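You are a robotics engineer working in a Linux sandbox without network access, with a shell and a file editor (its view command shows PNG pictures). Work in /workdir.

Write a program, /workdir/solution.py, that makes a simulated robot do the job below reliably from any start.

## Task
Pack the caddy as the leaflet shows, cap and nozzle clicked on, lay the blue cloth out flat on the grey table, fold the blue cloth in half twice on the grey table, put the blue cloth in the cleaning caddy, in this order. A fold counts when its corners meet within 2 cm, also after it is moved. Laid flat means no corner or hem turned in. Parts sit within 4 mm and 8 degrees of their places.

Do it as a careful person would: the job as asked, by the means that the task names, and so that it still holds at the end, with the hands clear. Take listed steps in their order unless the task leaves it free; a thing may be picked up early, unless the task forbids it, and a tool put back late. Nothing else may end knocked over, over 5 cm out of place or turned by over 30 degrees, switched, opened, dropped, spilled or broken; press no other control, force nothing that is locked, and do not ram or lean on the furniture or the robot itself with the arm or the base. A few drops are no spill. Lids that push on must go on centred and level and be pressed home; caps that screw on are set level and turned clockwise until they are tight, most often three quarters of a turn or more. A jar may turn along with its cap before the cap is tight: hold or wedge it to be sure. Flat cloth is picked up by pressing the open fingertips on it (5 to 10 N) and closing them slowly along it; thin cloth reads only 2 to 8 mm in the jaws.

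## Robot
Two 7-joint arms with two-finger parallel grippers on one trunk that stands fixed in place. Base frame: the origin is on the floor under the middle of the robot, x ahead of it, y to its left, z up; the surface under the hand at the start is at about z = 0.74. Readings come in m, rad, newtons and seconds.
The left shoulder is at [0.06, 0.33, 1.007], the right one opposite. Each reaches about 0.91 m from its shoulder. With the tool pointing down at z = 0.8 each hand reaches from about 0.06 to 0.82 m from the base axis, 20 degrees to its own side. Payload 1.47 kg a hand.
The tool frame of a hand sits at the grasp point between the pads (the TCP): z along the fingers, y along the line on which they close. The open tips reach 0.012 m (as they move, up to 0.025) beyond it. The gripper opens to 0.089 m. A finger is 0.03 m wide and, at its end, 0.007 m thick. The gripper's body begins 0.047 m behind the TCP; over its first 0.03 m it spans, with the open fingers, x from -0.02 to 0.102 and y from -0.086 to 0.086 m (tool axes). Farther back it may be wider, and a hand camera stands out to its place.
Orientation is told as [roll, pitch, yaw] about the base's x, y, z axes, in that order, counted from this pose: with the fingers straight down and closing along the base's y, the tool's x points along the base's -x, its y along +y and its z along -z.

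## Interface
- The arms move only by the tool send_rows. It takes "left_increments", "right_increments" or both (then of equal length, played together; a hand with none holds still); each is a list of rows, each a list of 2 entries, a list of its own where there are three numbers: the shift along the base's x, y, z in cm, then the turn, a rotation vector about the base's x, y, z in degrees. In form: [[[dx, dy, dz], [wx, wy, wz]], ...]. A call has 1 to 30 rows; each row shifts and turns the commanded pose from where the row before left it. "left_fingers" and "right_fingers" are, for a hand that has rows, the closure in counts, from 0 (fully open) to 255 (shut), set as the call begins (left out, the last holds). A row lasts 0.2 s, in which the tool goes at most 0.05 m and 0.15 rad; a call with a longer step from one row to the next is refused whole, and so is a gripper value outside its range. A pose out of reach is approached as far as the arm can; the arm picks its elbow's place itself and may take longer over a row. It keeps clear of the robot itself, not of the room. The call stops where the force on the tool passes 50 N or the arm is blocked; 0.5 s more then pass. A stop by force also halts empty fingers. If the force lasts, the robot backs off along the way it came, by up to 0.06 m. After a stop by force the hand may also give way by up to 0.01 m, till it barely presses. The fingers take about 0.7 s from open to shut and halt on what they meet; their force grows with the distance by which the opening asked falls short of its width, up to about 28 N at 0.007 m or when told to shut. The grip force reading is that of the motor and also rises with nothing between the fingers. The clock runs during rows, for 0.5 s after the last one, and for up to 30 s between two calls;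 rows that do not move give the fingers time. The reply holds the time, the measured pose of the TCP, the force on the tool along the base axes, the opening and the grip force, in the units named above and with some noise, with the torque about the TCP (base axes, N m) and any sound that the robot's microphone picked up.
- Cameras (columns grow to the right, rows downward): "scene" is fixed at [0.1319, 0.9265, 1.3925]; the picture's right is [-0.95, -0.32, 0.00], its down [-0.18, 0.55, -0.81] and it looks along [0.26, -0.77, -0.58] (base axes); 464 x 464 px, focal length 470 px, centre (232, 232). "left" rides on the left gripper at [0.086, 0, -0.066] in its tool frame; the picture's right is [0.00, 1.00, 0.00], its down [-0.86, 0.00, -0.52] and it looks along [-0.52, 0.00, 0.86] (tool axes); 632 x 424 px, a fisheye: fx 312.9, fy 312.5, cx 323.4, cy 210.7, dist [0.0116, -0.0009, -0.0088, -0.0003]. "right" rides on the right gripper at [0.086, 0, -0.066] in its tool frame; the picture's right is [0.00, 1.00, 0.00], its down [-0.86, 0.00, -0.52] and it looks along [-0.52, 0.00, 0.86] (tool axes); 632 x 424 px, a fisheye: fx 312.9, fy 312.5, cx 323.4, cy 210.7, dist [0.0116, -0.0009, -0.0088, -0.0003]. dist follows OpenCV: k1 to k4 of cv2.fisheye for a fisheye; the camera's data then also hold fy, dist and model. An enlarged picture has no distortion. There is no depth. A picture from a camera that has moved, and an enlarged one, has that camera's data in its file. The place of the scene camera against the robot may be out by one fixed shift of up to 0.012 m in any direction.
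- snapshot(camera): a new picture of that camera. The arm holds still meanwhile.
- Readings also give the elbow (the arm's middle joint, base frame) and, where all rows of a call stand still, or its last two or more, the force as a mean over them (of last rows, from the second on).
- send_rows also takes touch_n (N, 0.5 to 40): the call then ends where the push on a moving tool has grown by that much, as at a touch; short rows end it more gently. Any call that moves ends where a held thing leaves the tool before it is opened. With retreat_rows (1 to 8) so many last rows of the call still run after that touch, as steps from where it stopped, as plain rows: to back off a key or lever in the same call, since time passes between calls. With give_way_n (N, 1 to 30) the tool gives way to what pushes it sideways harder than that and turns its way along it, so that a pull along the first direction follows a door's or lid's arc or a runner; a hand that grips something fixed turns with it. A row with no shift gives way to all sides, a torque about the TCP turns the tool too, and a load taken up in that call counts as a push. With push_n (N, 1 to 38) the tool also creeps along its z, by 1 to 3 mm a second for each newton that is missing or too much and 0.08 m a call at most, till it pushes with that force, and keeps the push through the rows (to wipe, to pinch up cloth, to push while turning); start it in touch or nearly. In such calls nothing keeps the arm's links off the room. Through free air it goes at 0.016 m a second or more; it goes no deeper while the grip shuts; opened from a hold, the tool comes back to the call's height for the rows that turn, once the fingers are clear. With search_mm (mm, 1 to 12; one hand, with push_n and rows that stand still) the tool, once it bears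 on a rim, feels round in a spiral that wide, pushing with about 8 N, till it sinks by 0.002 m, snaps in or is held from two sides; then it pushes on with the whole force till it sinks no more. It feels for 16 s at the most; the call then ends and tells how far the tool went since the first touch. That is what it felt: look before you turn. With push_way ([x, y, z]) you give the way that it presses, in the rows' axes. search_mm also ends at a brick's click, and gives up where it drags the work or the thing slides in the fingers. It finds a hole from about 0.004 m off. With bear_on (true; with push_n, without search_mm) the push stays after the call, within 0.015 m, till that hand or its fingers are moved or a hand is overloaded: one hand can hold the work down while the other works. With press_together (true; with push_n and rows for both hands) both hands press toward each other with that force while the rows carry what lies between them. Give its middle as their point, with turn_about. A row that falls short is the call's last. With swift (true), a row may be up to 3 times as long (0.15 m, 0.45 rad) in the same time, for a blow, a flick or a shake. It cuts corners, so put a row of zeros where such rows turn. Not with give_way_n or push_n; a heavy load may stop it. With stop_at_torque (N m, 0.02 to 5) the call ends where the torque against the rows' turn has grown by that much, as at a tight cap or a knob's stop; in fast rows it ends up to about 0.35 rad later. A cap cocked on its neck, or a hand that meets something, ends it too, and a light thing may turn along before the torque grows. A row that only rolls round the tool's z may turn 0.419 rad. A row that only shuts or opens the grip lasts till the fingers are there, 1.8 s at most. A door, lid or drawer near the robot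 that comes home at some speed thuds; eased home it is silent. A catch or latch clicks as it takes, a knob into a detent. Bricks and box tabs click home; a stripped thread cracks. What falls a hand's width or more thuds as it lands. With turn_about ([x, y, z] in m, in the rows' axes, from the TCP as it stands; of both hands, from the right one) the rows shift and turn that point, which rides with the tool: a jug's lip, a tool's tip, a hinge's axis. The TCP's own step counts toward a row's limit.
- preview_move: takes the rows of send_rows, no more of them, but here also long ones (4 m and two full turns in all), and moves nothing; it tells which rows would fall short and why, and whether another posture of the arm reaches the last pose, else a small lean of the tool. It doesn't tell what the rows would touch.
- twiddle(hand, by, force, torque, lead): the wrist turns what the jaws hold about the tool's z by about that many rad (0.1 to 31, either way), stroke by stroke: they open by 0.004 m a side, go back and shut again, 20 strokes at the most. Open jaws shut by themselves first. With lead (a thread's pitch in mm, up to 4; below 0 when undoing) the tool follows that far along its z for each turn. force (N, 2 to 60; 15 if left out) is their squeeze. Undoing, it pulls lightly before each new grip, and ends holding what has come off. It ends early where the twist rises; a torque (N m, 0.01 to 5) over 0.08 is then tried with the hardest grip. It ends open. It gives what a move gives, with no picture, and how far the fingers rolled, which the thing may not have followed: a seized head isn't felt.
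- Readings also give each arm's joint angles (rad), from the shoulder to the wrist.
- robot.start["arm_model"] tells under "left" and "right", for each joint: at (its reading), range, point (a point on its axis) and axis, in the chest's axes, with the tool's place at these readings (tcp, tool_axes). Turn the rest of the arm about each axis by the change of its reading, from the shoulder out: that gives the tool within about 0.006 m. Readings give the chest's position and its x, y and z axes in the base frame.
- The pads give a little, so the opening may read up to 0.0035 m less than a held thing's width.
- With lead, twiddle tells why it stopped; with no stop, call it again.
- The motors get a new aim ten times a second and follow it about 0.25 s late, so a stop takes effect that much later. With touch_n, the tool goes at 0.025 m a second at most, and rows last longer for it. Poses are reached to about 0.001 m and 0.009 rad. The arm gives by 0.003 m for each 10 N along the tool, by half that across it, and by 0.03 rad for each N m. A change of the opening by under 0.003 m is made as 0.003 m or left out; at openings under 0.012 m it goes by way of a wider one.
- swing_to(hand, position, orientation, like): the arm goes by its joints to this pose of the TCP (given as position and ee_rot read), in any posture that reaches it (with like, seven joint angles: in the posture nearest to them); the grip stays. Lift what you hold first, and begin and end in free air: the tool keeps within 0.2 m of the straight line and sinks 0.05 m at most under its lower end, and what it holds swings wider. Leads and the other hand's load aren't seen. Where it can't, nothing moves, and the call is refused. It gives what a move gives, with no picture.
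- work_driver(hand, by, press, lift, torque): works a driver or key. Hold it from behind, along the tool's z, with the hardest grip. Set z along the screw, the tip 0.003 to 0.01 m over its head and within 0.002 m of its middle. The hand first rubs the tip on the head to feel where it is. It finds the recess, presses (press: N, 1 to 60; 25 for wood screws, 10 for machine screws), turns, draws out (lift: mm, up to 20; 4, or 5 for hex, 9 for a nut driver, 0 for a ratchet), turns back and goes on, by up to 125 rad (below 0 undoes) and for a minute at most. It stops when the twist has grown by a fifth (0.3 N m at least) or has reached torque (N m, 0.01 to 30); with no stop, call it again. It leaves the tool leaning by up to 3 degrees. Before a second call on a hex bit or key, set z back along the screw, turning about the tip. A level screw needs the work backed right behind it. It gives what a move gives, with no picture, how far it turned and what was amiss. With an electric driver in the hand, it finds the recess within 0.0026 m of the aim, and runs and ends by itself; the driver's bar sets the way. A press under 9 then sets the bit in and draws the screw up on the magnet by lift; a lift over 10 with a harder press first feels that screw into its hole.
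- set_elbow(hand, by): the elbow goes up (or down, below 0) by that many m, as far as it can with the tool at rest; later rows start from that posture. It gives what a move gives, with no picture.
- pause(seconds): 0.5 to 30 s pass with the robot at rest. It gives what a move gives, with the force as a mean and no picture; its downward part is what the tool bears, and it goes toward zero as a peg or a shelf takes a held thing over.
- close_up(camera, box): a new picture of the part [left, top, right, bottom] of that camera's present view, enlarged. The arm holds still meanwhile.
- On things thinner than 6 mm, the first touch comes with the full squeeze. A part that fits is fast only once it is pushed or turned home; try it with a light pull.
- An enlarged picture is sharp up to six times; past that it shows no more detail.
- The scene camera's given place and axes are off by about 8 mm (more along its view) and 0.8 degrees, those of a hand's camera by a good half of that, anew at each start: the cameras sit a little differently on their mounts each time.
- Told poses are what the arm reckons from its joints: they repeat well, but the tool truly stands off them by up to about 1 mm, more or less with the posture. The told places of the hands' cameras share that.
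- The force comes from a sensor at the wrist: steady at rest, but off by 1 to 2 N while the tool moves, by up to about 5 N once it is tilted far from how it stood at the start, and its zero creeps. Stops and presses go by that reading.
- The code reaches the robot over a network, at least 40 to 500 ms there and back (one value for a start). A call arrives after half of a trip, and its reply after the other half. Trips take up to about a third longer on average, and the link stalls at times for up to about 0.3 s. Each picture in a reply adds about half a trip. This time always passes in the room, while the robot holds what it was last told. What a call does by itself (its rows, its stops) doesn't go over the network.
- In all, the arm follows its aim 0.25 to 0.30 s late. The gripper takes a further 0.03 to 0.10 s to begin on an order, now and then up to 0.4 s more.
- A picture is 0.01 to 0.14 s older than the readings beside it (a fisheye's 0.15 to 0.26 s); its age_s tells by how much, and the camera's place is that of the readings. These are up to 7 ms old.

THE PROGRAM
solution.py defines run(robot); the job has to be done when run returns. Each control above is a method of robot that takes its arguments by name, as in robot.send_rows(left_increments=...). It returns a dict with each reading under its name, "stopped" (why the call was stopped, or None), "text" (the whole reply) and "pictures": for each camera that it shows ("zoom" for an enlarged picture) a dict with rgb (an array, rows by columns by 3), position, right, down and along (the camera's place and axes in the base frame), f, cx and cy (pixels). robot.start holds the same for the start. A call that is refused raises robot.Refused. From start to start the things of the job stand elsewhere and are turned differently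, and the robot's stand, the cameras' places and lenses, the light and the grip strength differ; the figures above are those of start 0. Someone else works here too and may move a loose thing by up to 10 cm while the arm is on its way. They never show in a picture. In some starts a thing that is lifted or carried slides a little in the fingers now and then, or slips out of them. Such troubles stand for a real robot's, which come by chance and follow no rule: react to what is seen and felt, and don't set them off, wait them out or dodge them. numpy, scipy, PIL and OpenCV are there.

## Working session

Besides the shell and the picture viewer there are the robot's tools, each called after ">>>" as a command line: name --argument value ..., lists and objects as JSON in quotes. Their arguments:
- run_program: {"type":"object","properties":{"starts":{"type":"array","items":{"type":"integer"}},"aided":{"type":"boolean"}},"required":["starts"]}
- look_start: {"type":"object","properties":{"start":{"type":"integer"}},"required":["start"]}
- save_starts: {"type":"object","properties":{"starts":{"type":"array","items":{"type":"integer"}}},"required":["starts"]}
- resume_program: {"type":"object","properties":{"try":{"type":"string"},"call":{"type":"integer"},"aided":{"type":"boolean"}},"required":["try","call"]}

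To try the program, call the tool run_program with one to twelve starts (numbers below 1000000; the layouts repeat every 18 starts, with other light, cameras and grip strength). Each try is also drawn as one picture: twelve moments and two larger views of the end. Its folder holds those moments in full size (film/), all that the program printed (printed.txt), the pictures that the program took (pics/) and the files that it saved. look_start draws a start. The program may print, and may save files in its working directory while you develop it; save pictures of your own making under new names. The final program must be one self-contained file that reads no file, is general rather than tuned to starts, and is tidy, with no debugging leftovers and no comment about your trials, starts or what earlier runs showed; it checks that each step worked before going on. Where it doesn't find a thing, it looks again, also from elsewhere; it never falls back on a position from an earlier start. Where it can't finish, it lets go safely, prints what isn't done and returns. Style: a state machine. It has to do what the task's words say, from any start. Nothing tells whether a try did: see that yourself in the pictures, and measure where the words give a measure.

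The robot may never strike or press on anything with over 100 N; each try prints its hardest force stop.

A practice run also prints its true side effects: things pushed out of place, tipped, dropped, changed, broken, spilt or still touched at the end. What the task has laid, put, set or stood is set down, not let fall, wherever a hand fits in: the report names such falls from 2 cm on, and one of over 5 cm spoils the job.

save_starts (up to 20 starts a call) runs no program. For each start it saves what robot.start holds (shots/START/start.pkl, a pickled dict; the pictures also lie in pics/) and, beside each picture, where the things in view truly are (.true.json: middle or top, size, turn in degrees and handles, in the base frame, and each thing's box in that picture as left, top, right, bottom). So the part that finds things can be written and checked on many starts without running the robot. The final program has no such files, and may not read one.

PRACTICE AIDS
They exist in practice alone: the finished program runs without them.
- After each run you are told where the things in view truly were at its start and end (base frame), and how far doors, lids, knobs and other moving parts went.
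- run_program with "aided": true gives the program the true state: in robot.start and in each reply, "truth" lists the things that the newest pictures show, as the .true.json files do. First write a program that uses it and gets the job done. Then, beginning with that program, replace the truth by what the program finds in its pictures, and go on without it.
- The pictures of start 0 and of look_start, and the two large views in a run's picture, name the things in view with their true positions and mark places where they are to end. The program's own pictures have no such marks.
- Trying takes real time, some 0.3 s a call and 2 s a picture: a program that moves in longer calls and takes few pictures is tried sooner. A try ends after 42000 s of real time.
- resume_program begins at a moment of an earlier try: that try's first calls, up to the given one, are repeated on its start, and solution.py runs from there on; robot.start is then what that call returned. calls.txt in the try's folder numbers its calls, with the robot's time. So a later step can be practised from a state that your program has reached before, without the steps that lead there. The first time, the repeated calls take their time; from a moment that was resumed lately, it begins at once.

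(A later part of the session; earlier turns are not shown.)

```bash
cd /workdir && cat src/dev.py src/dev2.py exp/c1.py exp/full.py; cat src/i_run.py
```

```text
# ---- dev helpers
import time, pickle, traceback
np.set_printoptions(precision=4,suppress=True,linewidth=220)
_LOG=open('log.txt','w'); _T0=time.time(); _N=[0]; _CALLS=[]; _LAST=[None]
def say(*a):
    print(*a,file=_LOG); _LOG.flush()
_call=Body.call
def _logged(self,name,**k):
    r=_call(self,name,**k); _N[0]+=1; _LAST[0]=r
    _CALLS.append((_N[0],name,k,{a:b for a,b in r.items() if a not in('pictures',)},None))
    if r.get('stopped'): say('   #%d %s STOP %s'%(_N[0],name,r['stopped'][:110]))
    extra=[l for l in r['text'].split('\n') if not l.startswith(('left_','right_','chest','time_s','left joints','right joints','taken')) and 'of its own' not in l and 'stops so far' not in l and l[:40]!=(r.get('stopped') or '')[:40] and l.strip()]
    if extra: say('   #%d %s TEXT %s'%(_N[0],name,' | '.join(extra)[:300]))
    return r
Body.call=_logged
def show(b,tag,hands=HANDS):
    r=b.reading
    say('#%d t=%.1f real=%.0f %s'%(_N[0],r['time_s'],time.time()-_T0,tag),*['| %s %s F%s gap %.4f gf %.0f'%(h[0],r[h+'_position'],r[h+'_force'],r[h+'_finger_gap'],r[h+'_grip_force']) for h in hands])
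def truth(name,r=None):
    for t in (r or _LAST[0]).get('truth',[]):
        if t['name']==name and 'centre' in t: return t
def zoom(b,cam,point,half):
    v=View(b.robot.start['pictures'][cam]); u=v.pixels(point)
    if cam!='scene':
        p0,R0=np.array(b.robot.start[cam+'_position']),Rotation.from_euler('xyz',b.robot.start[cam+'_ee_rot']).as_matrix()@TOOL_DOWN
        p,R=b.pose(cam); u=v.pixels(p0+R0@R.T@(np.asarray(point)-p))
    H,W=v.rgb.shape[:2]; u=np.clip(u,half,[W-half,H-half])
    return b.call('close_up',camera=cam,box=[int(u[0]-half),int(u[1]-half),int(u[0]+half),int(u[1]+half)])
def dump(): pickle.dump(_CALLS,open('calls.pkl','wb'))
import os
START=int(os.getcwd().split('start')[-1].split('_')[0])
def layout(robot):
    c=truth('blue cloth',robot.start)['centre']
    C=[[0.446,-0.007],[0.441,0.025],[0.444,-0.023],[0.359,-0.024],[0.41,0.029],[0.45,0.09],[0.413,-0.066],[0.484,-0.026],[0.444,-0.012],[0.418,0.067],[0.441,0.042],[0.369,-0.01],[0.493,-0.031],[0.392,-0.056],[0.391,0.142],[0.462,0.008],[0.454,-0.088],[0.444,-0.077]]
    return int(np.argmin(np.linalg.norm(np.array(C)-c[:2],axis=1)))
def run(robot):
    try: experiment(robot)
    except Exception: say(traceback.format_exc()); print(traceback.format_exc()[-300:])
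    dump()

# ---- dev wrappers
TN={SPRAY:'screen spray',BLOWER:'air blower',CAP:'spray cap',NOZZLE:'blower nozzle',BRUSH:'keyboard brush'}
def mm(v): return np.round(1000*np.asarray(v),1)
def err(p):
    t=truth(TN[p.part]) if p is not None else None
    if p is None: return 'None'
    return '%s s%.2f %s t%.1f'%(p.part.name,p.score,p.centre,np.degrees(p.tilt))+(' ERR%s T%d'%(mm(p.centre-t['centre']),t['tilt']) if t else '')
_VIEWS=[]
def wrap(cls,name,after):
    f=getattr(cls,name)
    def g(self,*a,**k):
        r=f(self,*a,**k); after(self,r,*a,**k); return r
    g.__name__=name; setattr(cls,name,g)
def hold(h): return 'az%d ln%d c%.2f o%d'%(np.degrees(azimuth_of(np.cross(UP,h.R[:,1])))%360,np.degrees(np.arctan2(h.R[2,0],-h.R[2,2])),h.cost,1000*h.opening)
def trip(t): return 'NO PLAN' if t is None else '%s g%d/%d %.2f: %s > %s'%(t.hand,np.degrees(t.grip.slant),1000*t.grip.height,t.cost,hold(t.pick),hold(t.place))+(' FINAL' if t.final else ' @%.2f,%.2f'%tuple(t.target.centre[:2]))
wrap(Packer,'plan',lambda s,r:say('      plan',trip(r)))
wrap(Packer,'see_part',lambda s,r,*a:say('      see',err(r)))
_sh=Packer.see_held
def _see_held(s,v):
    n=s.in_hand(); r=_sh(s,v); say('      held nominal',err(n),'| fit',err(r),'d_tool',mm((r.centre-n.centre)@v.tool[1]),'dang %.1f'%np.degrees(angle(r.axis,n.axis))); return r
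Packer.see_held=_see_held
wrap(Packer,'press',lambda s,r,h,f,*a,**k:say('      press',f,k,'z %.4f'%s.body.at(h)[2],'F',s.body.force(h),'gap %.1f'%(1000*s.body.gap(h)),s.clicked,(truth(TN[s.part]) or {}).get('centre')))
wrap(Worker,'change_posture',lambda s,r,h,*a:say('      change_posture',h,s.body.at(h),s.body.joints(h)))
def _seat(s,r,v):
    t=truth('cleaning caddy'); l=s.room.slabs[CADDY]; line='      seat %s caddy s%.2f'%(r,l.score)
    if t and s.part in HOLES: line+=' hole ERR%s'%mm(l.place([*HOLES[s.part][:2],0])-Laid(CADDY,at_height(t['centre'],.769),np.radians(t['yaw'])).place([*HOLES[s.part][:2],0]))
    if s.part in BASES: line+=' base '+err(s.room.parts[BASES[s.part][0]])
    say(line)
wrap(Packer,'see_seat',_seat)
wrap(Packer,'feel_down',lambda s,r,h,*a:say('      down %.1f'%(1000*r),'F',s.body.force(h)))
wrap(Packer,'is_seated',lambda s,r,p:say('      seated',r,err(p),'off',mm(p.centre-seat_of(p.part,s.room).centre)) if np.linalg.norm(p.centre-seat_of(p.part,s.room).centre)<.05 else None)
wrap(Worker,'see_slab',lambda s,r,slab,v:say('      slab',slab.colour,r,*([s.room.slabs[slab].centre,round(np.degrees(s.room.slabs[slab].yaw)),'%.2f'%s.room.slabs[slab].score] if r else [])))
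wrap(Worker,'see_parts',lambda s,r,v:say('      parts',' | '.join(err(p) for k,p in s.room.parts.items() if k not in s.room.packed)))
wrap(Cameras,'calibrate',lambda s,r,h:say('      calib',h,mm(s.mounts[h][:3]),np.degrees(s.mounts[h][3:]).round(2),s.greys[h]))
def _travel(s,r,goals,*a,**k):
    for h,(p,R) in goals.items():
        if not r: say('      NOT ARRIVED',h,mm(s.body.at(h)-p),'q',s.body.joints(h),'want',s.body.arms[h].posture(p,R))
wrap(Worker,'travel',_travel)
def _look(s,v,h,*a,**k): _VIEWS.append((_N[0],h,v.tool,v.gap,s.mounts[h],s.greys[h],_LAST[0].get('truth')))
wrap(Cameras,'look',_look)
LIMIT=[480,70,4]
def drive(job,state):
    try:
        while state:
            h=job.trip.hand if getattr(job,'trip',None) else 'left'; b=job.body
            say('#%d t=%.1f real=%.0f %s %s | %s %s gap %.1f'%(_N[0],b.reading['time_s'],time.time()-_T0,state.__name__.upper(),getattr(job.part,'name',''),h[0],b.at(h),1000*b.gap(h)))
            if b.reading['time_s']>LIMIT[0] or sum(job.attempts.values())>LIMIT[1] or any(v>LIMIT[2] for k,v in job.attempts.items() if k.startswith('find')): raise GiveUp('dev limit %s'%dict(job.attempts))
            state=state()
    except GiveUp as e: say('GIVEUP',e); print('GIVEUP',e)
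    finally: pickle.dump(_VIEWS,open('views.pkl','wb'))
def ti(v): return np.round(1000*np.asarray(v)).astype(int)
def CT():
    t=truth('blue cloth'); return (np.array(t['own_corners']),t) if t else (None,None)
def cloth_line():
    C,t=CT()
    if C is None: return ''
    d=lambda i,j:np.linalg.norm(C[i]-C[j]); sp=max(d(i,j) for i in range(4) for j in range(4))
    s='open %.2f top %d '%(t['lies_open'],1000*(t['top_z']-.74))
    if sp<.1: m=at_height(C.mean(0),C[:,2].min()); return s+'SPREAD xy %d 3d %d %s at %s'%(1000*max(np.linalg.norm((p-q)[:2]) for p in C for q in C),1000*sp,ti(C-m).tolist(),ti(m))
    for a,b,c,e in((0,3,1,2),(0,1,3,2)):
        if d(a,b)+d(c,e)<.15: return s+'MISS %d %d %s %s'%(1000*d(a,b),1000*d(c,e),ti(C[b]-C[a]),ti(C[e]-C[c]))
    return s+'C %s'%ti(C-[0,0,.74]).tolist()
def cerr(c):
    C,t=CT()
    if c is None: return 'None'
    if C is None: return '?'
    e=np.linalg.norm((C-c.point)[:,:2],axis=1); return ('C%d%s'%(e.argmin(),ti(c.point-C[e.argmin()])[:2]) if e.min()<.025 else '--')+' s%.2f'%c.score
def _quad(s,q,*a): say('      quad',None if q is None else 'len %s dents %s tips %s %s'%(ti(q.lengths),ti(q.dents),ti(np.linalg.norm(q.tips-q.points,axis=1)),[cerr(Corner(p,0,0))[:-6] for p in q.points]),'#%d'%_N[0])
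wrap(Folder,'look_at_folded',_quad)
wrap(Folder,'holds_cloth',lambda s,r,hs:say('      holds',[(h[0],round(1000*s.body.gap(h),1),round(float(s.body.at(h)[2]),4)) for h in hs]))
wrap(ClothPlanner,'strip_place',lambda s,r,*a:say('      strip',r.middle-.087*r.out,'turn %d'%np.degrees(azimuth_of(-r.out))))
wrap(ClothPlanner,'stowing',lambda s,r,*a:say('      stow way %d own %s cam %d ease %.2f'%(np.degrees(azimuth_of(r[1])),np.sign(s.room.slabs[CADDY].own(s.room.slabs[CADDY].centre+r[1]))[:2],np.degrees(azimuth_of(r[0][0][1][:,0])),s.ease([{'right':r[0]}],.04)[0])))
CLOTHLIM=[4,260]
def drive2(job,state,stop=None):
    try:
        while state and state.__name__!=stop:
            b=job.body; n=state.__name__
            if n=='after_packing': job.t0=b.reading['time_s']
            if hasattr(job,'t0'):
                say('#%d t=%.0f real=%.0f %s'%(_N[0],b.reading['time_s'],time.time()-_T0,n.upper()),'gaps %.1f %.1f apart %d'%(1000*b.gap('left'),1000*b.gap('right'),1000*np.linalg.norm(b.at('left')-b.at('right'))),cloth_line())
                if b.reading['time_s']-job.t0>CLOTHLIM[1] or job.attempts['find two corners of the cloth']>CLOTHLIM[0]: raise GiveUp('dev limit')
            else:
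                h=job.trip.hand if job.trip else 'left'
                say('#%d t=%.1f real=%.0f %s %s | %s %s gap %.1f'%(_N[0],b.reading['time_s'],time.time()-_T0,n.upper(),getattr(job.part,'name',''),h[0],b.at(h),1000*b.gap(h)))
                if b.reading['time_s']>LIMIT[0] or sum(job.attempts.values())>LIMIT[1] or any(v>LIMIT[2] for k,v in job.attempts.items() if k.startswith('find')):
                    say('GIVEUP dev limit',dict(job.attempts)); print('RIGID LIMIT',job.part.name)
                    if job.held is not None: raise GiveUp('holding')
                    state=job.after_packing; continue
            try: state=state()
            except GiveUp as e:
                if hasattr(job,'t0'): raise
                say('GIVEUP',e); print('GIVEUP',e); state=job.after_packing
    except GiveUp as e: say('GIVEUP',e); print('GIVEUP',e)
    finally: pickle.dump(_VIEWS,open('views.pkl','wb'))
    print(len(job.room.packed),'packed',job.steps_done,'done t=%.0f'%job.body.reading['time_s'],cloth_line()[:60])
class ClothOnly(Folder):
    def next_part(self): return self.after_packing
wrap(Outline,'square_corner',lambda s,r,*a:say('      square',cerr(r),'blunt %d'%(1000*s.distance_to(r.point)) if r else '',cloth_line()[14:],'#%d'%_N[0]))
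wrap(Worker,'confirm_slab',lambda s,r,sl,*a:hasattr(s,'t0') and say('      confirm',r,'%.2f'%s.room.slabs[sl].score,s.room.slabs[sl].centre,(truth('cleaning caddy') or {}).get('centre')))
def rep(j,tag): say('      REP',tag,'gap %.1f z %.3f'%(1000*j.body.gap('right'),j.body.at('right')[2]),cloth_line())
wrap(Folder,'see_pinch',lambda s,r,h,*a:say('      pinch',h,cerr(r),'#%d'%_N[0]))
def _ch(s,r,pl,o):
    al=sorted([*s.whole_hems(o),*s.part_hems(o)],key=lambda h:-h[0])
    say('      choose',r.__name__,[(h[0],cerr(p),'' if p.at_corner else 'P') for h,p in s.pinches.items()],*(['out %d'%np.degrees(azimuth_of(s.hem.out)),ti(s.hem.middle)[:2]] if s.hem else []),'#%d'%_N[0],'top',*['%.2f/%d %s %s;'%(m,w,cerr(p['left'])[:2],cerr(p['right'])[:2]) for m,w,p,_ in al[:3]])
wrap(Folder,'choose_hem',_ch)
wrap(Folder,'see_overhang',lambda s,r,e:say('      overhang',None if r is None else ti(r)[:2],'expected',ti(e)[:2],'tip',ti(s.body.at('right')-under_edge(.194,0,.7205)[0]),'C',ti(CT()[0]).tolist() if CT()[0] is not None else '','#%d'%_N[0]))
CLOTHLIM[:]=[5,340]
def experiment(robot):
    j=Folder(robot); drive2(j,j.look_round)


def run(robot):
    job = Folder(robot)
    state = job.look_round
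    try:
        while state is not None:
            state = state()
    except (GiveUp, robot.Refused) as reason:
        job.let_everything_go()
        print(f"Stopped: {reason}. Not done: {'; '.join(STEPS[job.steps_done:])}.")
```

```bash
cd /workdir && cat src/g_pack.py
```

```text
# ---------------------------------------------------------------- moving about

class GiveUp(Exception):
    """The job can't be finished; the message says why."""


def overhead(x, y, z=1.16, lean=31):
    """The pose that has the hand's camera over that point; at the usual lean it looks straight down."""
    R = tool_axes(0.0, np.radians(lean))
    return np.array([x, y, z]) - R @ [0.086, 0, -0.066], R


def is_low(R):
    """Whether a hand turned like that sees what is before it at a grazing angle."""
    return R[2, 2] > -0.62 or R[2, 0] < -0.3


LOAD_HEADROOM = 0.045
PARKED = {hand: (np.array([0.25, 0.64 * side, 1.02]), tool_axes(0.6 * side)) for hand, side in SIDE.items()}
LOOKOUTS = [(0.42, 0.33), (0.58, 0.2), (0.34, 0.0), (0.42, -0.4), (0.58, -0.15), (0.34, 0.47), (0.52, 0.5),
            (0.5, -0.58)]


class Worker:
    """What every stage of the job needs: safe travel, looking round, and a count of attempts."""

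    def __init__(self, robot):
        self.body = Body(robot)
        self.cameras = Cameras(self.body)
        self.room = Room([arm.shoulder for arm in self.body.arms.values()])
        self.attempts = Counter()

    def attempt(self, what, limit):
        self.attempts[what] += 1
        if self.attempts[what] > limit:
            raise GiveUp(f"could not {what}")
        return self.attempts[what]

    def route(self, hand, p, R, obstacles, load):
        """Poses from here to there, raised wherever the hand would pass too close over something; a load gets more
        room, since it may swing down between the pads."""
        way = [self.body.pose(hand)] + self.body.way_round(hand, p, R, 12)
        places, turns = (np.array(column) for column in zip(*way))
        points = np.concatenate(hand_shape(0.03, max(self.body.gap(hand), 0.03) if load is not None else FULL_GAP))
        points, headroom = (points, 0.02) if load is None else (np.r_[points, load], LOAD_HEADROOM)
        lifts = np.maximum(headroom - obstacles.clearance(places, turns, points, 0.02), 0)
        lifts = np.max([np.roll(np.pad(lifts, 1), by) for by in (-1, 0, 1)], axis=0)[1:-1]
        return list(zip(places + lifts[:, None] * UP, turns)) + [(p, R)]

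    def change_posture(self, hand, p, R):
        """Lifts the hand well clear and swings the arm into its usual posture on the way to a pose."""
        def aloft(p, R):
            places = np.linspace(at_height(p, 1.02), [0.42, 0.25 * SIDE[hand], 1.02], 6)
            arm = self.body.arms[hand]
            return places[np.minimum(arm.slack(arm.postures(places, np.array([R] * 6))), 0.25).argmax()], R

        here, turned = self.body.pose(hand)
        if here[2] < 1.0:
            rising = [(at_height(here, max(here[2], 0.93)), None), aloft(here, turned)]
            self.body.follow(self.body.through({hand: rising}))
        self.body.swing(hand, *aloft(p, R))

    def path_to(self, hand, p, R, obstacles, load):
        path = self.body.rows_along(hand, self.route(hand, p, R, obstacles, load)) + [(p, R)] * 2
        if self.body.keeps_posture(hand, path):
            return path
        self.change_posture(hand, p, R)
        return self.body.rows_along(hand, self.route(hand, p, R, obstacles, load)) + [(p, R)] * 2

    def travel(self, goals, load=None, but=(), gaps=None):
        """Takes hands to poses clear of everything known, and tells whether they got there."""
        away = {hand: goal for hand, goal in goals.items() if not self.body.is_at(hand, *goal)}
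        gaps = gaps or {}
        paths = {hand: [goals[hand]] * 2 for hand, gap in gaps.items() if abs(self.body.gap(hand) - gap) > 0.003}
        if away:
            obstacles = Obstacles(self.room.heights(but))
            paths |= {hand: self.path_to(hand, *goal, obstacles, load) for hand, goal in away.items()}
        if paths and self.body.follow(paths, {hand: gap for hand, gap in gaps.items() if hand in paths})["stopped"]:
            return False
        for hand, goal in goals.items():
            if not self.body.is_at(hand, *goal, 0.005) and self.body.is_at(hand, *goal, 0.03):
                self.body.move(hand, *goal)
        return all(self.body.is_at(hand, *goal, 0.005) for hand, goal in goals.items())

    def park(self, hand):
        if not self.body.is_at(hand, *PARKED[hand], 0.03):
            self.travel({hand: PARKED[hand]}, gaps={hand: FULL_GAP})

    def look_down_on(self, x, y):
        hand = "left" if y >= 0 else "right"
        if SIDE[hand] * self.body.at(other(hand))[1] > -0.3 or abs(y) < 0.1:
            self.park(other(hand))
        self.travel({hand: overhead(x, y)}, gaps={hand: FULL_GAP})
        return self.cameras.look(hand)

    def see_slab(self, slab, view, hidden=False):
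        """Finds the caddy or the board anew in a wide view; what is packed in the caddy moves with it."""
        rough = spot_slab(slab, view, self.room)
        laid = fit_slab(rough, view, self.room.hides(view) | hidden)
        if rough.score > 0.45 and laid.score > 0.55:
            self.room.lay(laid)
        return rough.score > 0.45 and laid.score > 0.55

    def confirm_slab(self, slab, view, hidden):
        """Tells whether a view shows the caddy or the board about where it was, and notes its exact place."""
        laid = fit_slab(self.room.slabs[slab], view, self.room.hides(view) | hidden)
        if laid.score > 0.55:
            self.room.lay(laid)
        return laid.score > 0.55

    def push_board(self, side, costs, distance):
        """Pushes against one of the board's long sides with the shut fingers of the left hand, at the best of those
        places along it."""
        board, arm, ways = self.room.slabs[BOARD], self.body.arms["left"], list(product(costs, (1, -1)))
        p = np.array([at_height(board.place([side * 0.064, along, 0]), TABLE + 0.032) for along, _ in ways])
        R = np.array([tool_axes(board.yaw + flip * np.pi / 2) for _, flip in ways])
        clear = Obstacles(self.room.heights()).clearance(p, R, np.concatenate(hand_shape(0, 0)), 0.0025) > 0
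        best = np.argmax(np.minimum(arm.slack(arm.postures(p, R)), 0.3) + clear - [costs[along] for along, _ in ways])
        p, R, push = p[best], R[best], -side * heading(board.yaw)
        self.park("right")
        if not self.travel({"left": (p + 0.035 * UP, R)}, gaps={"left": 0}):
            return
        if not self.body.move("left", p, R, step=0.005, touch_n=4)["stopped"]:
            self.body.move("left", p + distance * push, R, step=0.005, touch_n=15)
        self.body.follow(self.body.through({"left": [(p, R), (p + 0.06 * UP, R)]}))

    def see_parts(self, view):
        """Notes where the loose parts are, and gives all their sightings. A standing brush hardly shows from above,
        so the board's hole counts as a sighting of it, to be checked from close by like any other."""
        found = [matches[0] for matches in sightings(set(PARTS) - self.room.packed, view, self.room)]
        if BOARD in self.room.slabs and BRUSH not in self.room.packed:
            in_hole = at_height(self.room.slabs[BOARD].centre, HOLE_FLOOR + BRUSH.length / 2)
            found.append(Placed(BRUSH, in_hole, UP, 0.48))
        for placed in sorted(found, key=lambda placed: merit(placed) - self.room.doubt(placed)):
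            if merit(placed) - self.room.doubt(placed) > 0.3:
                self.room.parts[placed.part] = placed
        return found


# ---------------------------------------------------------------- packing the caddy

class Packer(Worker):
    """The states that take the five parts to their places, in the leaflet's order."""

    def __init__(self, robot):
        super().__init__(robot)
        self.part = self.trip = self.held = None
        self.failed, self.false_leads, self.clicked = [], [], False

    def look_round(self):
        """Learns how the cameras sit and finds the caddy, the board, the parts and the cloth."""
        self.travel({hand: overhead(0.57, 0.22 * side) for hand, side in SIDE.items()}, gaps=BOTH_OPEN)
        far = {hand: self.cameras.calibrate(hand) for hand in HANDS}
        self.travel({"left": overhead(*LOOKOUTS[0]), "right": overhead(*LOOKOUTS[3])})
        near = {hand: self.cameras.look(hand) for hand in HANDS}
        for slab, hand in ((CADDY, "right"), (BOARD, "left")):
            any(self.see_slab(slab, view) for view in (near[hand], far[hand], far[other(hand)]))
        for view in (*near.values(), *far.values()):
            self.room.see_cloth(view)
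        self.see_parts(far["left"])
        self.see_parts(near["left"])
        return self.next_part if CADDY in self.room.slabs else self.find_caddy

    def find_caddy(self):
        x, y = LOOKOUTS[(2 + self.attempt("find the caddy", 6)) % len(LOOKOUTS)]
        return self.next_part if self.see_slab(CADDY, self.look_down_on(x, y)) else self.find_caddy

    def next_part(self):
        part = next((part for part in PARTS if part not in self.room.packed), None)
        if part is not self.part:
            self.part, self.failed, self.false_leads = part, [], []
        if part is None:
            return self.after_packing
        return self.reach_for_part if part is SPRAY and part in self.room.parts else self.find_part

    def find_part(self):
        """Looks from above, first near where the part was last seen and then from elsewhere."""
        last = self.room.parts.get(self.part)
        near = np.array(LOOKOUTS[0]) if last is None else last.centre[:2]
        self.attempt(f"find the {self.part.name}", 8)

        def promise(placed):
            misled = sum(np.linalg.norm((placed.centre - lead)[:2]) < 0.02 for lead in self.false_leads)
            return merit(placed) - 0.2 * misled

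        for x, y in sorted(LOOKOUTS, key=lambda lookout: np.linalg.norm(lookout - near)):
            view = self.look_down_on(x, y)
            self.see_slab(BOARD if y > 0 else CADDY, view)
            self.room.see_cloth(view)
            leads = [placed for placed in self.see_parts(view) if placed.part is self.part and promise(placed) > 0.33]
            if leads:
                self.room.parts[self.part] = max(
                    leads, key=lambda placed: promise(placed) - min(np.linalg.norm(placed.centre[:2] - near), 0.3))
                return self.reach_for_part
        self.false_leads = []
        return self.find_part

    def see_seated(self, view):
        """The part at its place in the caddy, if that is what the picture shows."""
        self.confirm_slab(CADDY, view, seat_of(self.part, self.room).cover(view))
        seen = fit_outline(seat_of(self.part, self.room), view, np.eye(3) / 0.003, np.eye(3)[:2] / 0.02,
                           floor=CADDY_TOP + 0.003)
        return seen if seen.score > 0.4 and self.is_seated(seen) else None

    def see_part(self, hand, expected):
        """The exact place of the part, looked for where it should be and then in the whole view."""
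        def promise(place):
            placed, rough_score = place
            return placed.score + 1.5 * rough_score - 2.5 * min(np.linalg.norm(placed.centre - expected.centre), 0.1)

        for points in (expected.rings(), None):
            view = self.cameras.look(hand, points, 0.025)
            if np.linalg.norm(expected.centre - seat_of(self.part, self.room).centre) < 0.045:
                seen = self.see_seated(view)
                if seen is not None:
                    return seen
            rivals = {self.part, CAP} if self.part is SPRAY else {self.part}
            leads = [m for m in sightings(rivals, view, self.room, expected.centre) if m[0].part is self.part]
            leads = leads[:3] + [by_edges(expected, view)] * (points is not None)
            places = [(pin_down(matches, view, self.room), matches[0].score) for matches in leads if matches]
            best, _ = max(places, key=promise, default=(replace(expected, score=0.0), 0))
            if self.part is BRUSH:
                best = self.see_brush_askew(best, expected, view) or best
            if best.score > self.part.fair_fit:
                self.see_surroundings(view, best)
                return best if points is not None else replace(best, score=0.0)
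        return None

    def see_brush_askew(self, best, expected, view):
        """The brush as it leans in the board's or the caddy's hole, unless the best fit has it upright in there."""
        for slab, own in ((BOARD, np.zeros(3)), (CADDY, [*HOLES[BRUSH][:2], 0])):
            laid = self.room.slabs.get(slab)
            near = laid is not None and np.linalg.norm((laid.place(own) - expected.centre)[:2]) < 0.04
            if near and self.confirm_slab(slab, view, best.cover(view)):
                hole = self.room.slabs[slab].place(own)
                if best.score > BRUSH.fair_fit and best.tilt < 0.1 and np.linalg.norm((best.centre - hole)[:2]) < 0.005:
                    return None
                askew = askew_in(hole, BRUSH, view)
                return askew if askew.score > best.score - 0.03 and askew.tilt > 0.1 else None
        return None

    def see_surroundings(self, view, seen):
        """Sets right what a close view of a part shows of the board and of the other loose parts."""
        if BOARD in self.room.slabs:
            self.confirm_slab(BOARD, view, seen.cover(view))
        for part in set(self.room.parts) - self.room.packed - {seen.part}:
            if ruled_out(self.room.parts[part], view, seen):
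                del self.room.parts[part]

    def plan(self):
        patience = 1 - min(self.attempts[f"move the {self.part.name} on"], 3) / 3
        return Planner(self.body, self.room, self.part, self.failed).plan(self.room.parts[self.part], patience)

    def reach_for_part(self):
        """Brings a hand before the part and has a close look; goes on when the plan still holds after it."""
        self.attempt(f"reach the {self.part.name}", 16)
        expected, trip = self.room.parts[self.part], self.plan()
        if trip is None:
            hand = "left" if expected.centre[1] > 0 else "right"
            goal = self.viewpoint(hand, expected.centre)
        else:
            hand, goal = trip.hand, (stand_off(trip.pick.p, trip.pick.R), trip.pick.R)
        self.park(other(hand))
        if not self.travel({hand: goal}, gaps={hand: FULL_GAP}) and trip is not None:
            self.failed.append((hand, trip.pick.p, trip.pick.R))
            return self.reach_for_part
        seen = self.see_part(hand, expected)
        if seen is None:
            self.false_leads.append(expected.centre)
            self.failed += [(hand, trip.pick.p, trip.pick.R)] if trip else []
            return self.find_part
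        self.room.parts[self.part] = seen
        if self.is_seated(seen):
            return self.note_packed
        self.trip = self.plan()
        if self.trip is None:
            return self.make_room if seen.score else self.reach_for_part
        pick = self.trip.pick
        is_before = self.trip.hand == hand and self.body.is_at(hand, stand_off(pick.p, pick.R), pick.R, 0.035)
        ready = seen.score and is_before
        return self.grasp_part if ready else self.reach_for_part

    def viewpoint(self, hand, point):
        """An easy pose from which the hand's camera has that point near the middle of its picture."""
        arm = self.body.arms[hand]
        R = np.array([tool_axes(azimuth, lean) for azimuth in np.arange(12) * np.pi / 6 for lean in (0.15, 0.5)])
        p = at_height(point, max(point[2], TABLE + 0.03)) - 0.12 * R[..., 2]
        q = arm.postures(p, R)
        effort = np.nan_to_num(np.abs(q - self.body.joints(hand)).sum(1))
        best = np.argmax(np.minimum(arm.slack(q), 0.4) - 0.02 * effort)
        return p[best], R[best]

    def make_room(self):
        """Pushes the board a little away from a part that lies too close to it for a finger."""
        placed, board = self.room.parts[self.part], self.room.slabs.get(BOARD)
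        self.attempt(f"get at the {self.part.name}", 3)
        beside = board is not None and (np.abs(board.own(placed.centre)[:2]) < BOARD.outline[2, :2] + 0.05).all()
        if not beside or placed.centre[2] - placed.part.rise(placed.axis) > TABLE + 0.006:
            return self.find_part
        x, y, _ = board.own(placed.centre)
        places = [y + way * (placed.part.length / 2 + apart) for way, apart in product((-1, 1), (0.025, 0.05))]
        self.push_board(np.sign(x), {along: abs(along - y) + 5 * along ** 2 for along in places}, 0.034)
        return self.find_part

    def is_seated(self, placed):
        seat = seat_of(placed.part, self.room)
        return np.linalg.norm(placed.centre - seat.centre) < 0.005 and angle(placed.axis, seat.axis) < 0.12

    def holds_part(self):
        width = self.trip.grip.width(self.part)
        return 0.7 * width < self.body.gap(self.trip.hand) < width + 0.003

    def grasp_part(self):
        hand, pick, placed = self.trip.hand, self.trip.pick, self.room.parts[self.part]
        self.attempt(f"pick up the {self.part.name}", 9)
        before = pick.p - 0.03 * pick.R[:, 2]
        self.body.follow(self.body.through({hand: [(stand_off(pick.p, pick.R), pick.R), (before, None)]}, 0.015),
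                         {hand: pick.opening})
        self.body.move(hand, pick.p, pick.R, step=0.005, touch_n=4)
        if self.body.is_at(hand, pick.p, pick.R, 0.0025):
            self.body.still([hand], 1, {hand: 0})
            if self.holds_part():
                p, R = self.body.pose(hand)
                self.held = Placed(self.part, (placed.centre - p) @ R * [1, 0, 1], unit(placed.axis @ R * [1, 0, 1]))
                return self.carry_part
        self.failed.append((hand, pick.p, pick.R))
        self.let_go(hand, pick.opening)
        return self.reach_for_part

    def let_go(self, hand, opening):
        p, R = self.body.pose(hand)
        self.body.still([hand], 1, {hand: opening})
        self.body.follow(self.body.through({hand: [(p - 0.03 * R[:, 2], R), (stand_off(p, R, 0.01), R)]}, 0.015))

    def in_hand(self):
        p, R = self.body.pose(self.trip.hand)
        return Placed(self.part, p + R @ self.held.centre, R @ self.held.axis)

    def pose_for(self, target, R):
        """The tool pose, turned as little as may be from R, that has the held part at the target."""
        axis = R @ self.held.axis
        R = turn(unit(np.cross(axis, target.axis)) * angle(axis, target.axis)) @ R
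        return target.centre - R @ self.held.centre, R

    def carry_to(self, p, R):
        return self.travel({self.trip.hand: (p, R)}, self.held.rings(8).reshape(-1, 3), but=(self.part,))

    def carry_part(self):
        """Takes the part before its seat or over its stopover; a low hand first has a look at the seat from above."""
        trip, hand = self.trip, self.trip.hand
        self.attempt(f"carry the {self.part.name}", 14)
        if trip.final and is_low(trip.place.R):
            camera_side = azimuth_of(np.cross(UP, trip.place.R[:, 1]))
            R = np.array([tool_axes(camera_side, lean) for lean in (0.35, 0.1, -0.15, -0.35)])
            mouth, arm = trip.target.at(ENTRY[self.part]), self.body.arms[hand]
            p = mouth - R @ [0.05, 0, 0.12]
            steepest = np.minimum(arm.slack(arm.postures(p, R)), 0.08).argmax()
            arrived = self.carry_to(p[steepest], R[steepest])
            if arrived and self.holds_part() and not self.see_seat(self.cameras.look(hand, mouth, 0.075)):
                return self.find_seat
        target = seat_of(self.part, self.room) if trip.final else trip.target
        p, R = self.pose_for(target, trip.place.R)
        goal = stand_off(p, R, ENTRY[self.part] + 0.02) if trip.final else p + LOAD_HEADROOM * UP
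        arrived = self.holds_part() and self.carry_to(goal, R)
        if not self.holds_part():
            return self.part_dropped
        if not arrived:
            self.failed.append((hand, trip.place.p, trip.place.R))
            return self.replan_carry(well_held=not self.body.has_bumped(hand))
        return self.aim_part if trip.final else self.set_part_down

    def replan_carry(self, well_held=True):
        """Finds another end for the trip; a part that is badly held or won't go in is put down, to be taken afresh."""
        to_seat = well_held and self.attempts[f"seat the {self.part.name}"] % 3 != 2 and self.base_is_packed()
        trip = Planner(self.body, self.room, self.part, self.failed).onward(self.trip, to_seat)
        if trip is None:
            raise GiveUp(f"found nowhere to put the {self.part.name}")
        self.trip = trip
        return self.carry_part

    def base_is_packed(self):
        return self.part not in BASES or BASES[self.part][0] in self.room.packed

    def part_dropped(self):
        below = at_height(self.in_hand().centre, TABLE + self.part.radius)
        self.room.parts[self.part] = Placed(self.part, below, heading(0))
        self.false_leads, self.held = [], None
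        return self.find_part

    def feel_down(self, hand, p, R):
        """Lowers the hand towards a pose till it meets something, and tells how far above the pose that was."""
        self.body.move(hand, p - 0.002 * UP, R, step=0.003, touch_n=3)
        return self.body.at(hand)[2] - p[2]

    def press(self, hand, force, rows, **options):
        """Bears down with that force, and notes the click of a part that goes home."""
        reply = self.body.still([hand], rows, push_n=force, push_way=[0, 0, -1], **options)
        self.clicked |= any(sound in reply["text"] for sound in ("snap", "click"))

    def set_part_down(self):
        hand, target = self.trip.hand, self.trip.target
        self.attempts[f"move the {self.part.name} on"] += 1
        p, R = self.pose_for(target, self.trip.place.R)
        landed = self.body.move(hand, p + 0.012 * UP, R, step=0.005, touch_n=7)["stopped"]
        if not landed and self.feel_down(hand, p, R) < -0.0015:
            self.press(hand, 2, 2)
        self.release()
        return self.reach_for_part if self.base_is_packed() else self.next_part

    def release(self):
        self.room.parts[self.part], self.held = self.in_hand(), None
        self.let_go(self.trip.hand, self.trip.place.opening)

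    def see_held(self, view):
        """Finds how the part sits in the fingers by now: it can only have slid and turned along the pads."""
        (p, R), expected = view.tool, self.in_hand()
        turns = np.array([R[:, 1] / 0.002, np.cross(expected.axis, R[:, 1]) / 0.015])
        seen = fit_outline(expected, view, R.T / [[0.0015], [0.0002], [0.0015]], turns)
        if seen.score > 0.45:
            self.held = Placed(self.part, (seen.centre - p) @ R, seen.axis @ R)
        return seen

    def see_seat(self, view):
        """Finds the caddy, or the bottle that takes the part, where it was expected."""
        in_place = self.confirm_slab(CADDY, view, self.in_hand().cover(view))
        if self.part not in BASES:
            return in_place
        base = fit_outline(self.room.parts[BASES[self.part][0]], view, UP[None] / 0.0005, np.eye(3)[:2] / 0.01,
                           floor=CADDY_TOP + 0.003, hidden=self.in_hand().cover(view))
        if base.score > 0.5:
            self.room.parts[base.part] = base
        return base.score > 0.5 or in_place and shows_shoulder(base, view)

    def aim_part(self):
        """Looks at the part in the hand and at its seat, which may have been moved meanwhile."""
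        hand, seat = self.trip.hand, seat_of(self.part, self.room)
        view = self.cameras.look(hand, np.concatenate([seat.rings(), self.in_hand().rings()]), 0.035)
        if self.see_held(view).score < 0.3 and self.part is CAP and wrong_way_round(self.in_hand(), view):
            return self.replan_carry(well_held=False)
        return self.seat_part if is_low(view.tool[1]) or self.see_seat(view) else self.find_seat

    def find_seat(self):
        """Looks for the caddy from high up, past the held part; a bottle that has left it no longer counts as packed."""
        hand, tries = self.trip.hand, self.attempt(f"see where the {self.part.name} goes", 6)
        x, y = self.room.slabs[CADDY].centre[:2] + [-0.09, 0.07 * SIDE[hand] * (1 - tries % 2)]
        self.carry_to(*overhead(x, y, 1.2))
        view = self.cameras.look(hand)
        base, hidden = BASES[self.part][0] if self.part in BASES else None, self.in_hand().cover(view)
        found = self.see_slab(CADDY, view, hidden) or self.confirm_slab(CADDY, view, hidden)
        if found and base and not shows_shoulder(self.room.parts[base], view):
            self.room.packed.discard(base)
        return self.replan_carry if self.holds_part() else self.part_dropped

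    def seat_part(self):
        """Feels the part into its place, searching round where it lands on the rim, and presses a push fit home."""
        hand, seat, entry = self.trip.hand, seat_of(self.part, self.room), ENTRY[self.part]
        tries, pushed_on = self.attempt(f"seat the {self.part.name}", 7), self.part in BASES
        p, R = self.pose_for(seat, self.trip.place.R)
        above = p + (entry + 0.004) * UP
        self.body.follow(self.body.through({hand: [(above + 0.008 * UP, R), (above, None), (above, None)]}, 0.02))
        if not self.holds_part():
            return self.part_dropped

        def on_rim():
            return not self.clicked and self.body.at(hand)[2] - p[2] > 0.7 * entry

        self.clicked = False
        met = self.feel_down(hand, p, R) > -0.0012 or not pushed_on
        if met and self.part is NOZZLE:
            self.push_home(hand)
        if met and (on_rim() or self.part is NOZZLE and not self.clicked):
            self.press(hand, 36 if pushed_on else 8, 3, search_mm=5)
        if met and pushed_on:
            self.push_home(hand)
        elif met and self.body.at(hand)[2] - p[2] > 0.0015:
            self.press(hand, 5, 2)
        if not met or on_rim():
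            self.body.move(hand, above + 0.015 * UP, R, step=0.01)
            self.failed += [(hand, self.trip.place.p, self.trip.place.R)] * (tries > 1)
            return self.find_seat
        self.release()
        return self.check_seat

    def push_home(self, hand):
        """Pushes hard unless the part has clicked already, and takes the load off again."""
        if not self.clicked:
            self.press(hand, 37, 6)
        if self.body.force(hand)[2] > 5:
            self.press(hand, 2, 2)

    def check_seat(self):
        """Looks whether the part is in its place; for a push fit it is the click that counts."""
        hand, seat = self.trip.hand, seat_of(self.part, self.room)
        self.body.still([hand], 1, {hand: FULL_GAP})
        seen = self.see_seated(self.cameras.look(hand, seat.rings(), 0.04))
        if seen is None and self.part not in BASES:
            return self.reach_for_part
        self.room.parts[self.part] = seen or seat_of(self.part, self.room)
        return self.note_packed

    def note_packed(self):
        if self.part in BASES and not self.clicked:
            return self.press_home
        self.room.packed.add(self.part)
        self.clicked = False
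        return self.next_part

    def press_home(self):
        """Sets a part that hasn't clicked yet upright between the pads, from two sides, and presses on its top."""
        hand, seat, arm = "right", seat_of(self.part, self.room), self.body.arms["right"]
        self.attempt(f"click the {self.part.name} on", 4)
        R = np.array([tool_axes(azimuth) for azimuth in np.arange(12) * np.pi / 6])
        width = 2 * self.part.radius
        p = seat.at(0.006) + tip_length(width) * UP
        slack = arm.slack(arm.postures(np.array([p] * 12), R))
        best = np.argmax(np.min([np.roll(slack, by) for by in range(4)], axis=0))
        self.park("left")
        self.body.move(hand, self.body.at(hand) + 0.02 * UP)
        if not self.travel({hand: (p + 0.06 * UP, R[best])}, gaps={hand: FULL_GAP}):
            return self.reach_for_part
        for turned, last in ((R[best], False), (R[best - 3], True)):
            self.body.move(hand, p + 0.06 * UP, turned)
            if not self.body.move(hand, p + 0.004 * UP, turned, step=0.005, touch_n=4)["stopped"]:
                self.body.still([hand], 1, {hand: 0})
            is_there = abs(self.body.gap(hand) - width) < 0.004
            if is_there and last:
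                self.press(hand, 18, 3)
                self.press(hand, 2, 2)
            self.let_go(hand, FULL_GAP)
            if not is_there:
                return self.find_base
        p = seat.at(self.part.length) + tip_length(0) * UP + 0.0035 * turned[:, 1] * (self.part is NOZZLE)
        self.body.move(hand, p + 0.025 * UP, gap=0, step=0.002)
        if self.feel_down(hand, p - 0.003 * UP, turned) > 0:
            self.push_home(hand)
            self.clicked |= abs(self.body.at(hand)[2] - p[2]) < 0.0015
        self.body.move(hand, p + 0.04 * UP, turned, step=0.02)
        self.trip = replace(self.trip, hand=hand)
        return self.check_seat

    def find_base(self):
        """The fingers didn't find the part on its bottle: either the caddy has been moved, or the part has come off."""
        before = seat_of(self.part, self.room).centre
        self.see_slab(CADDY, self.look_down_on(*before[:2]))
        moved = np.linalg.norm(seat_of(self.part, self.room).centre - before) > 0.005
        return self.press_home if moved else self.find_part
```

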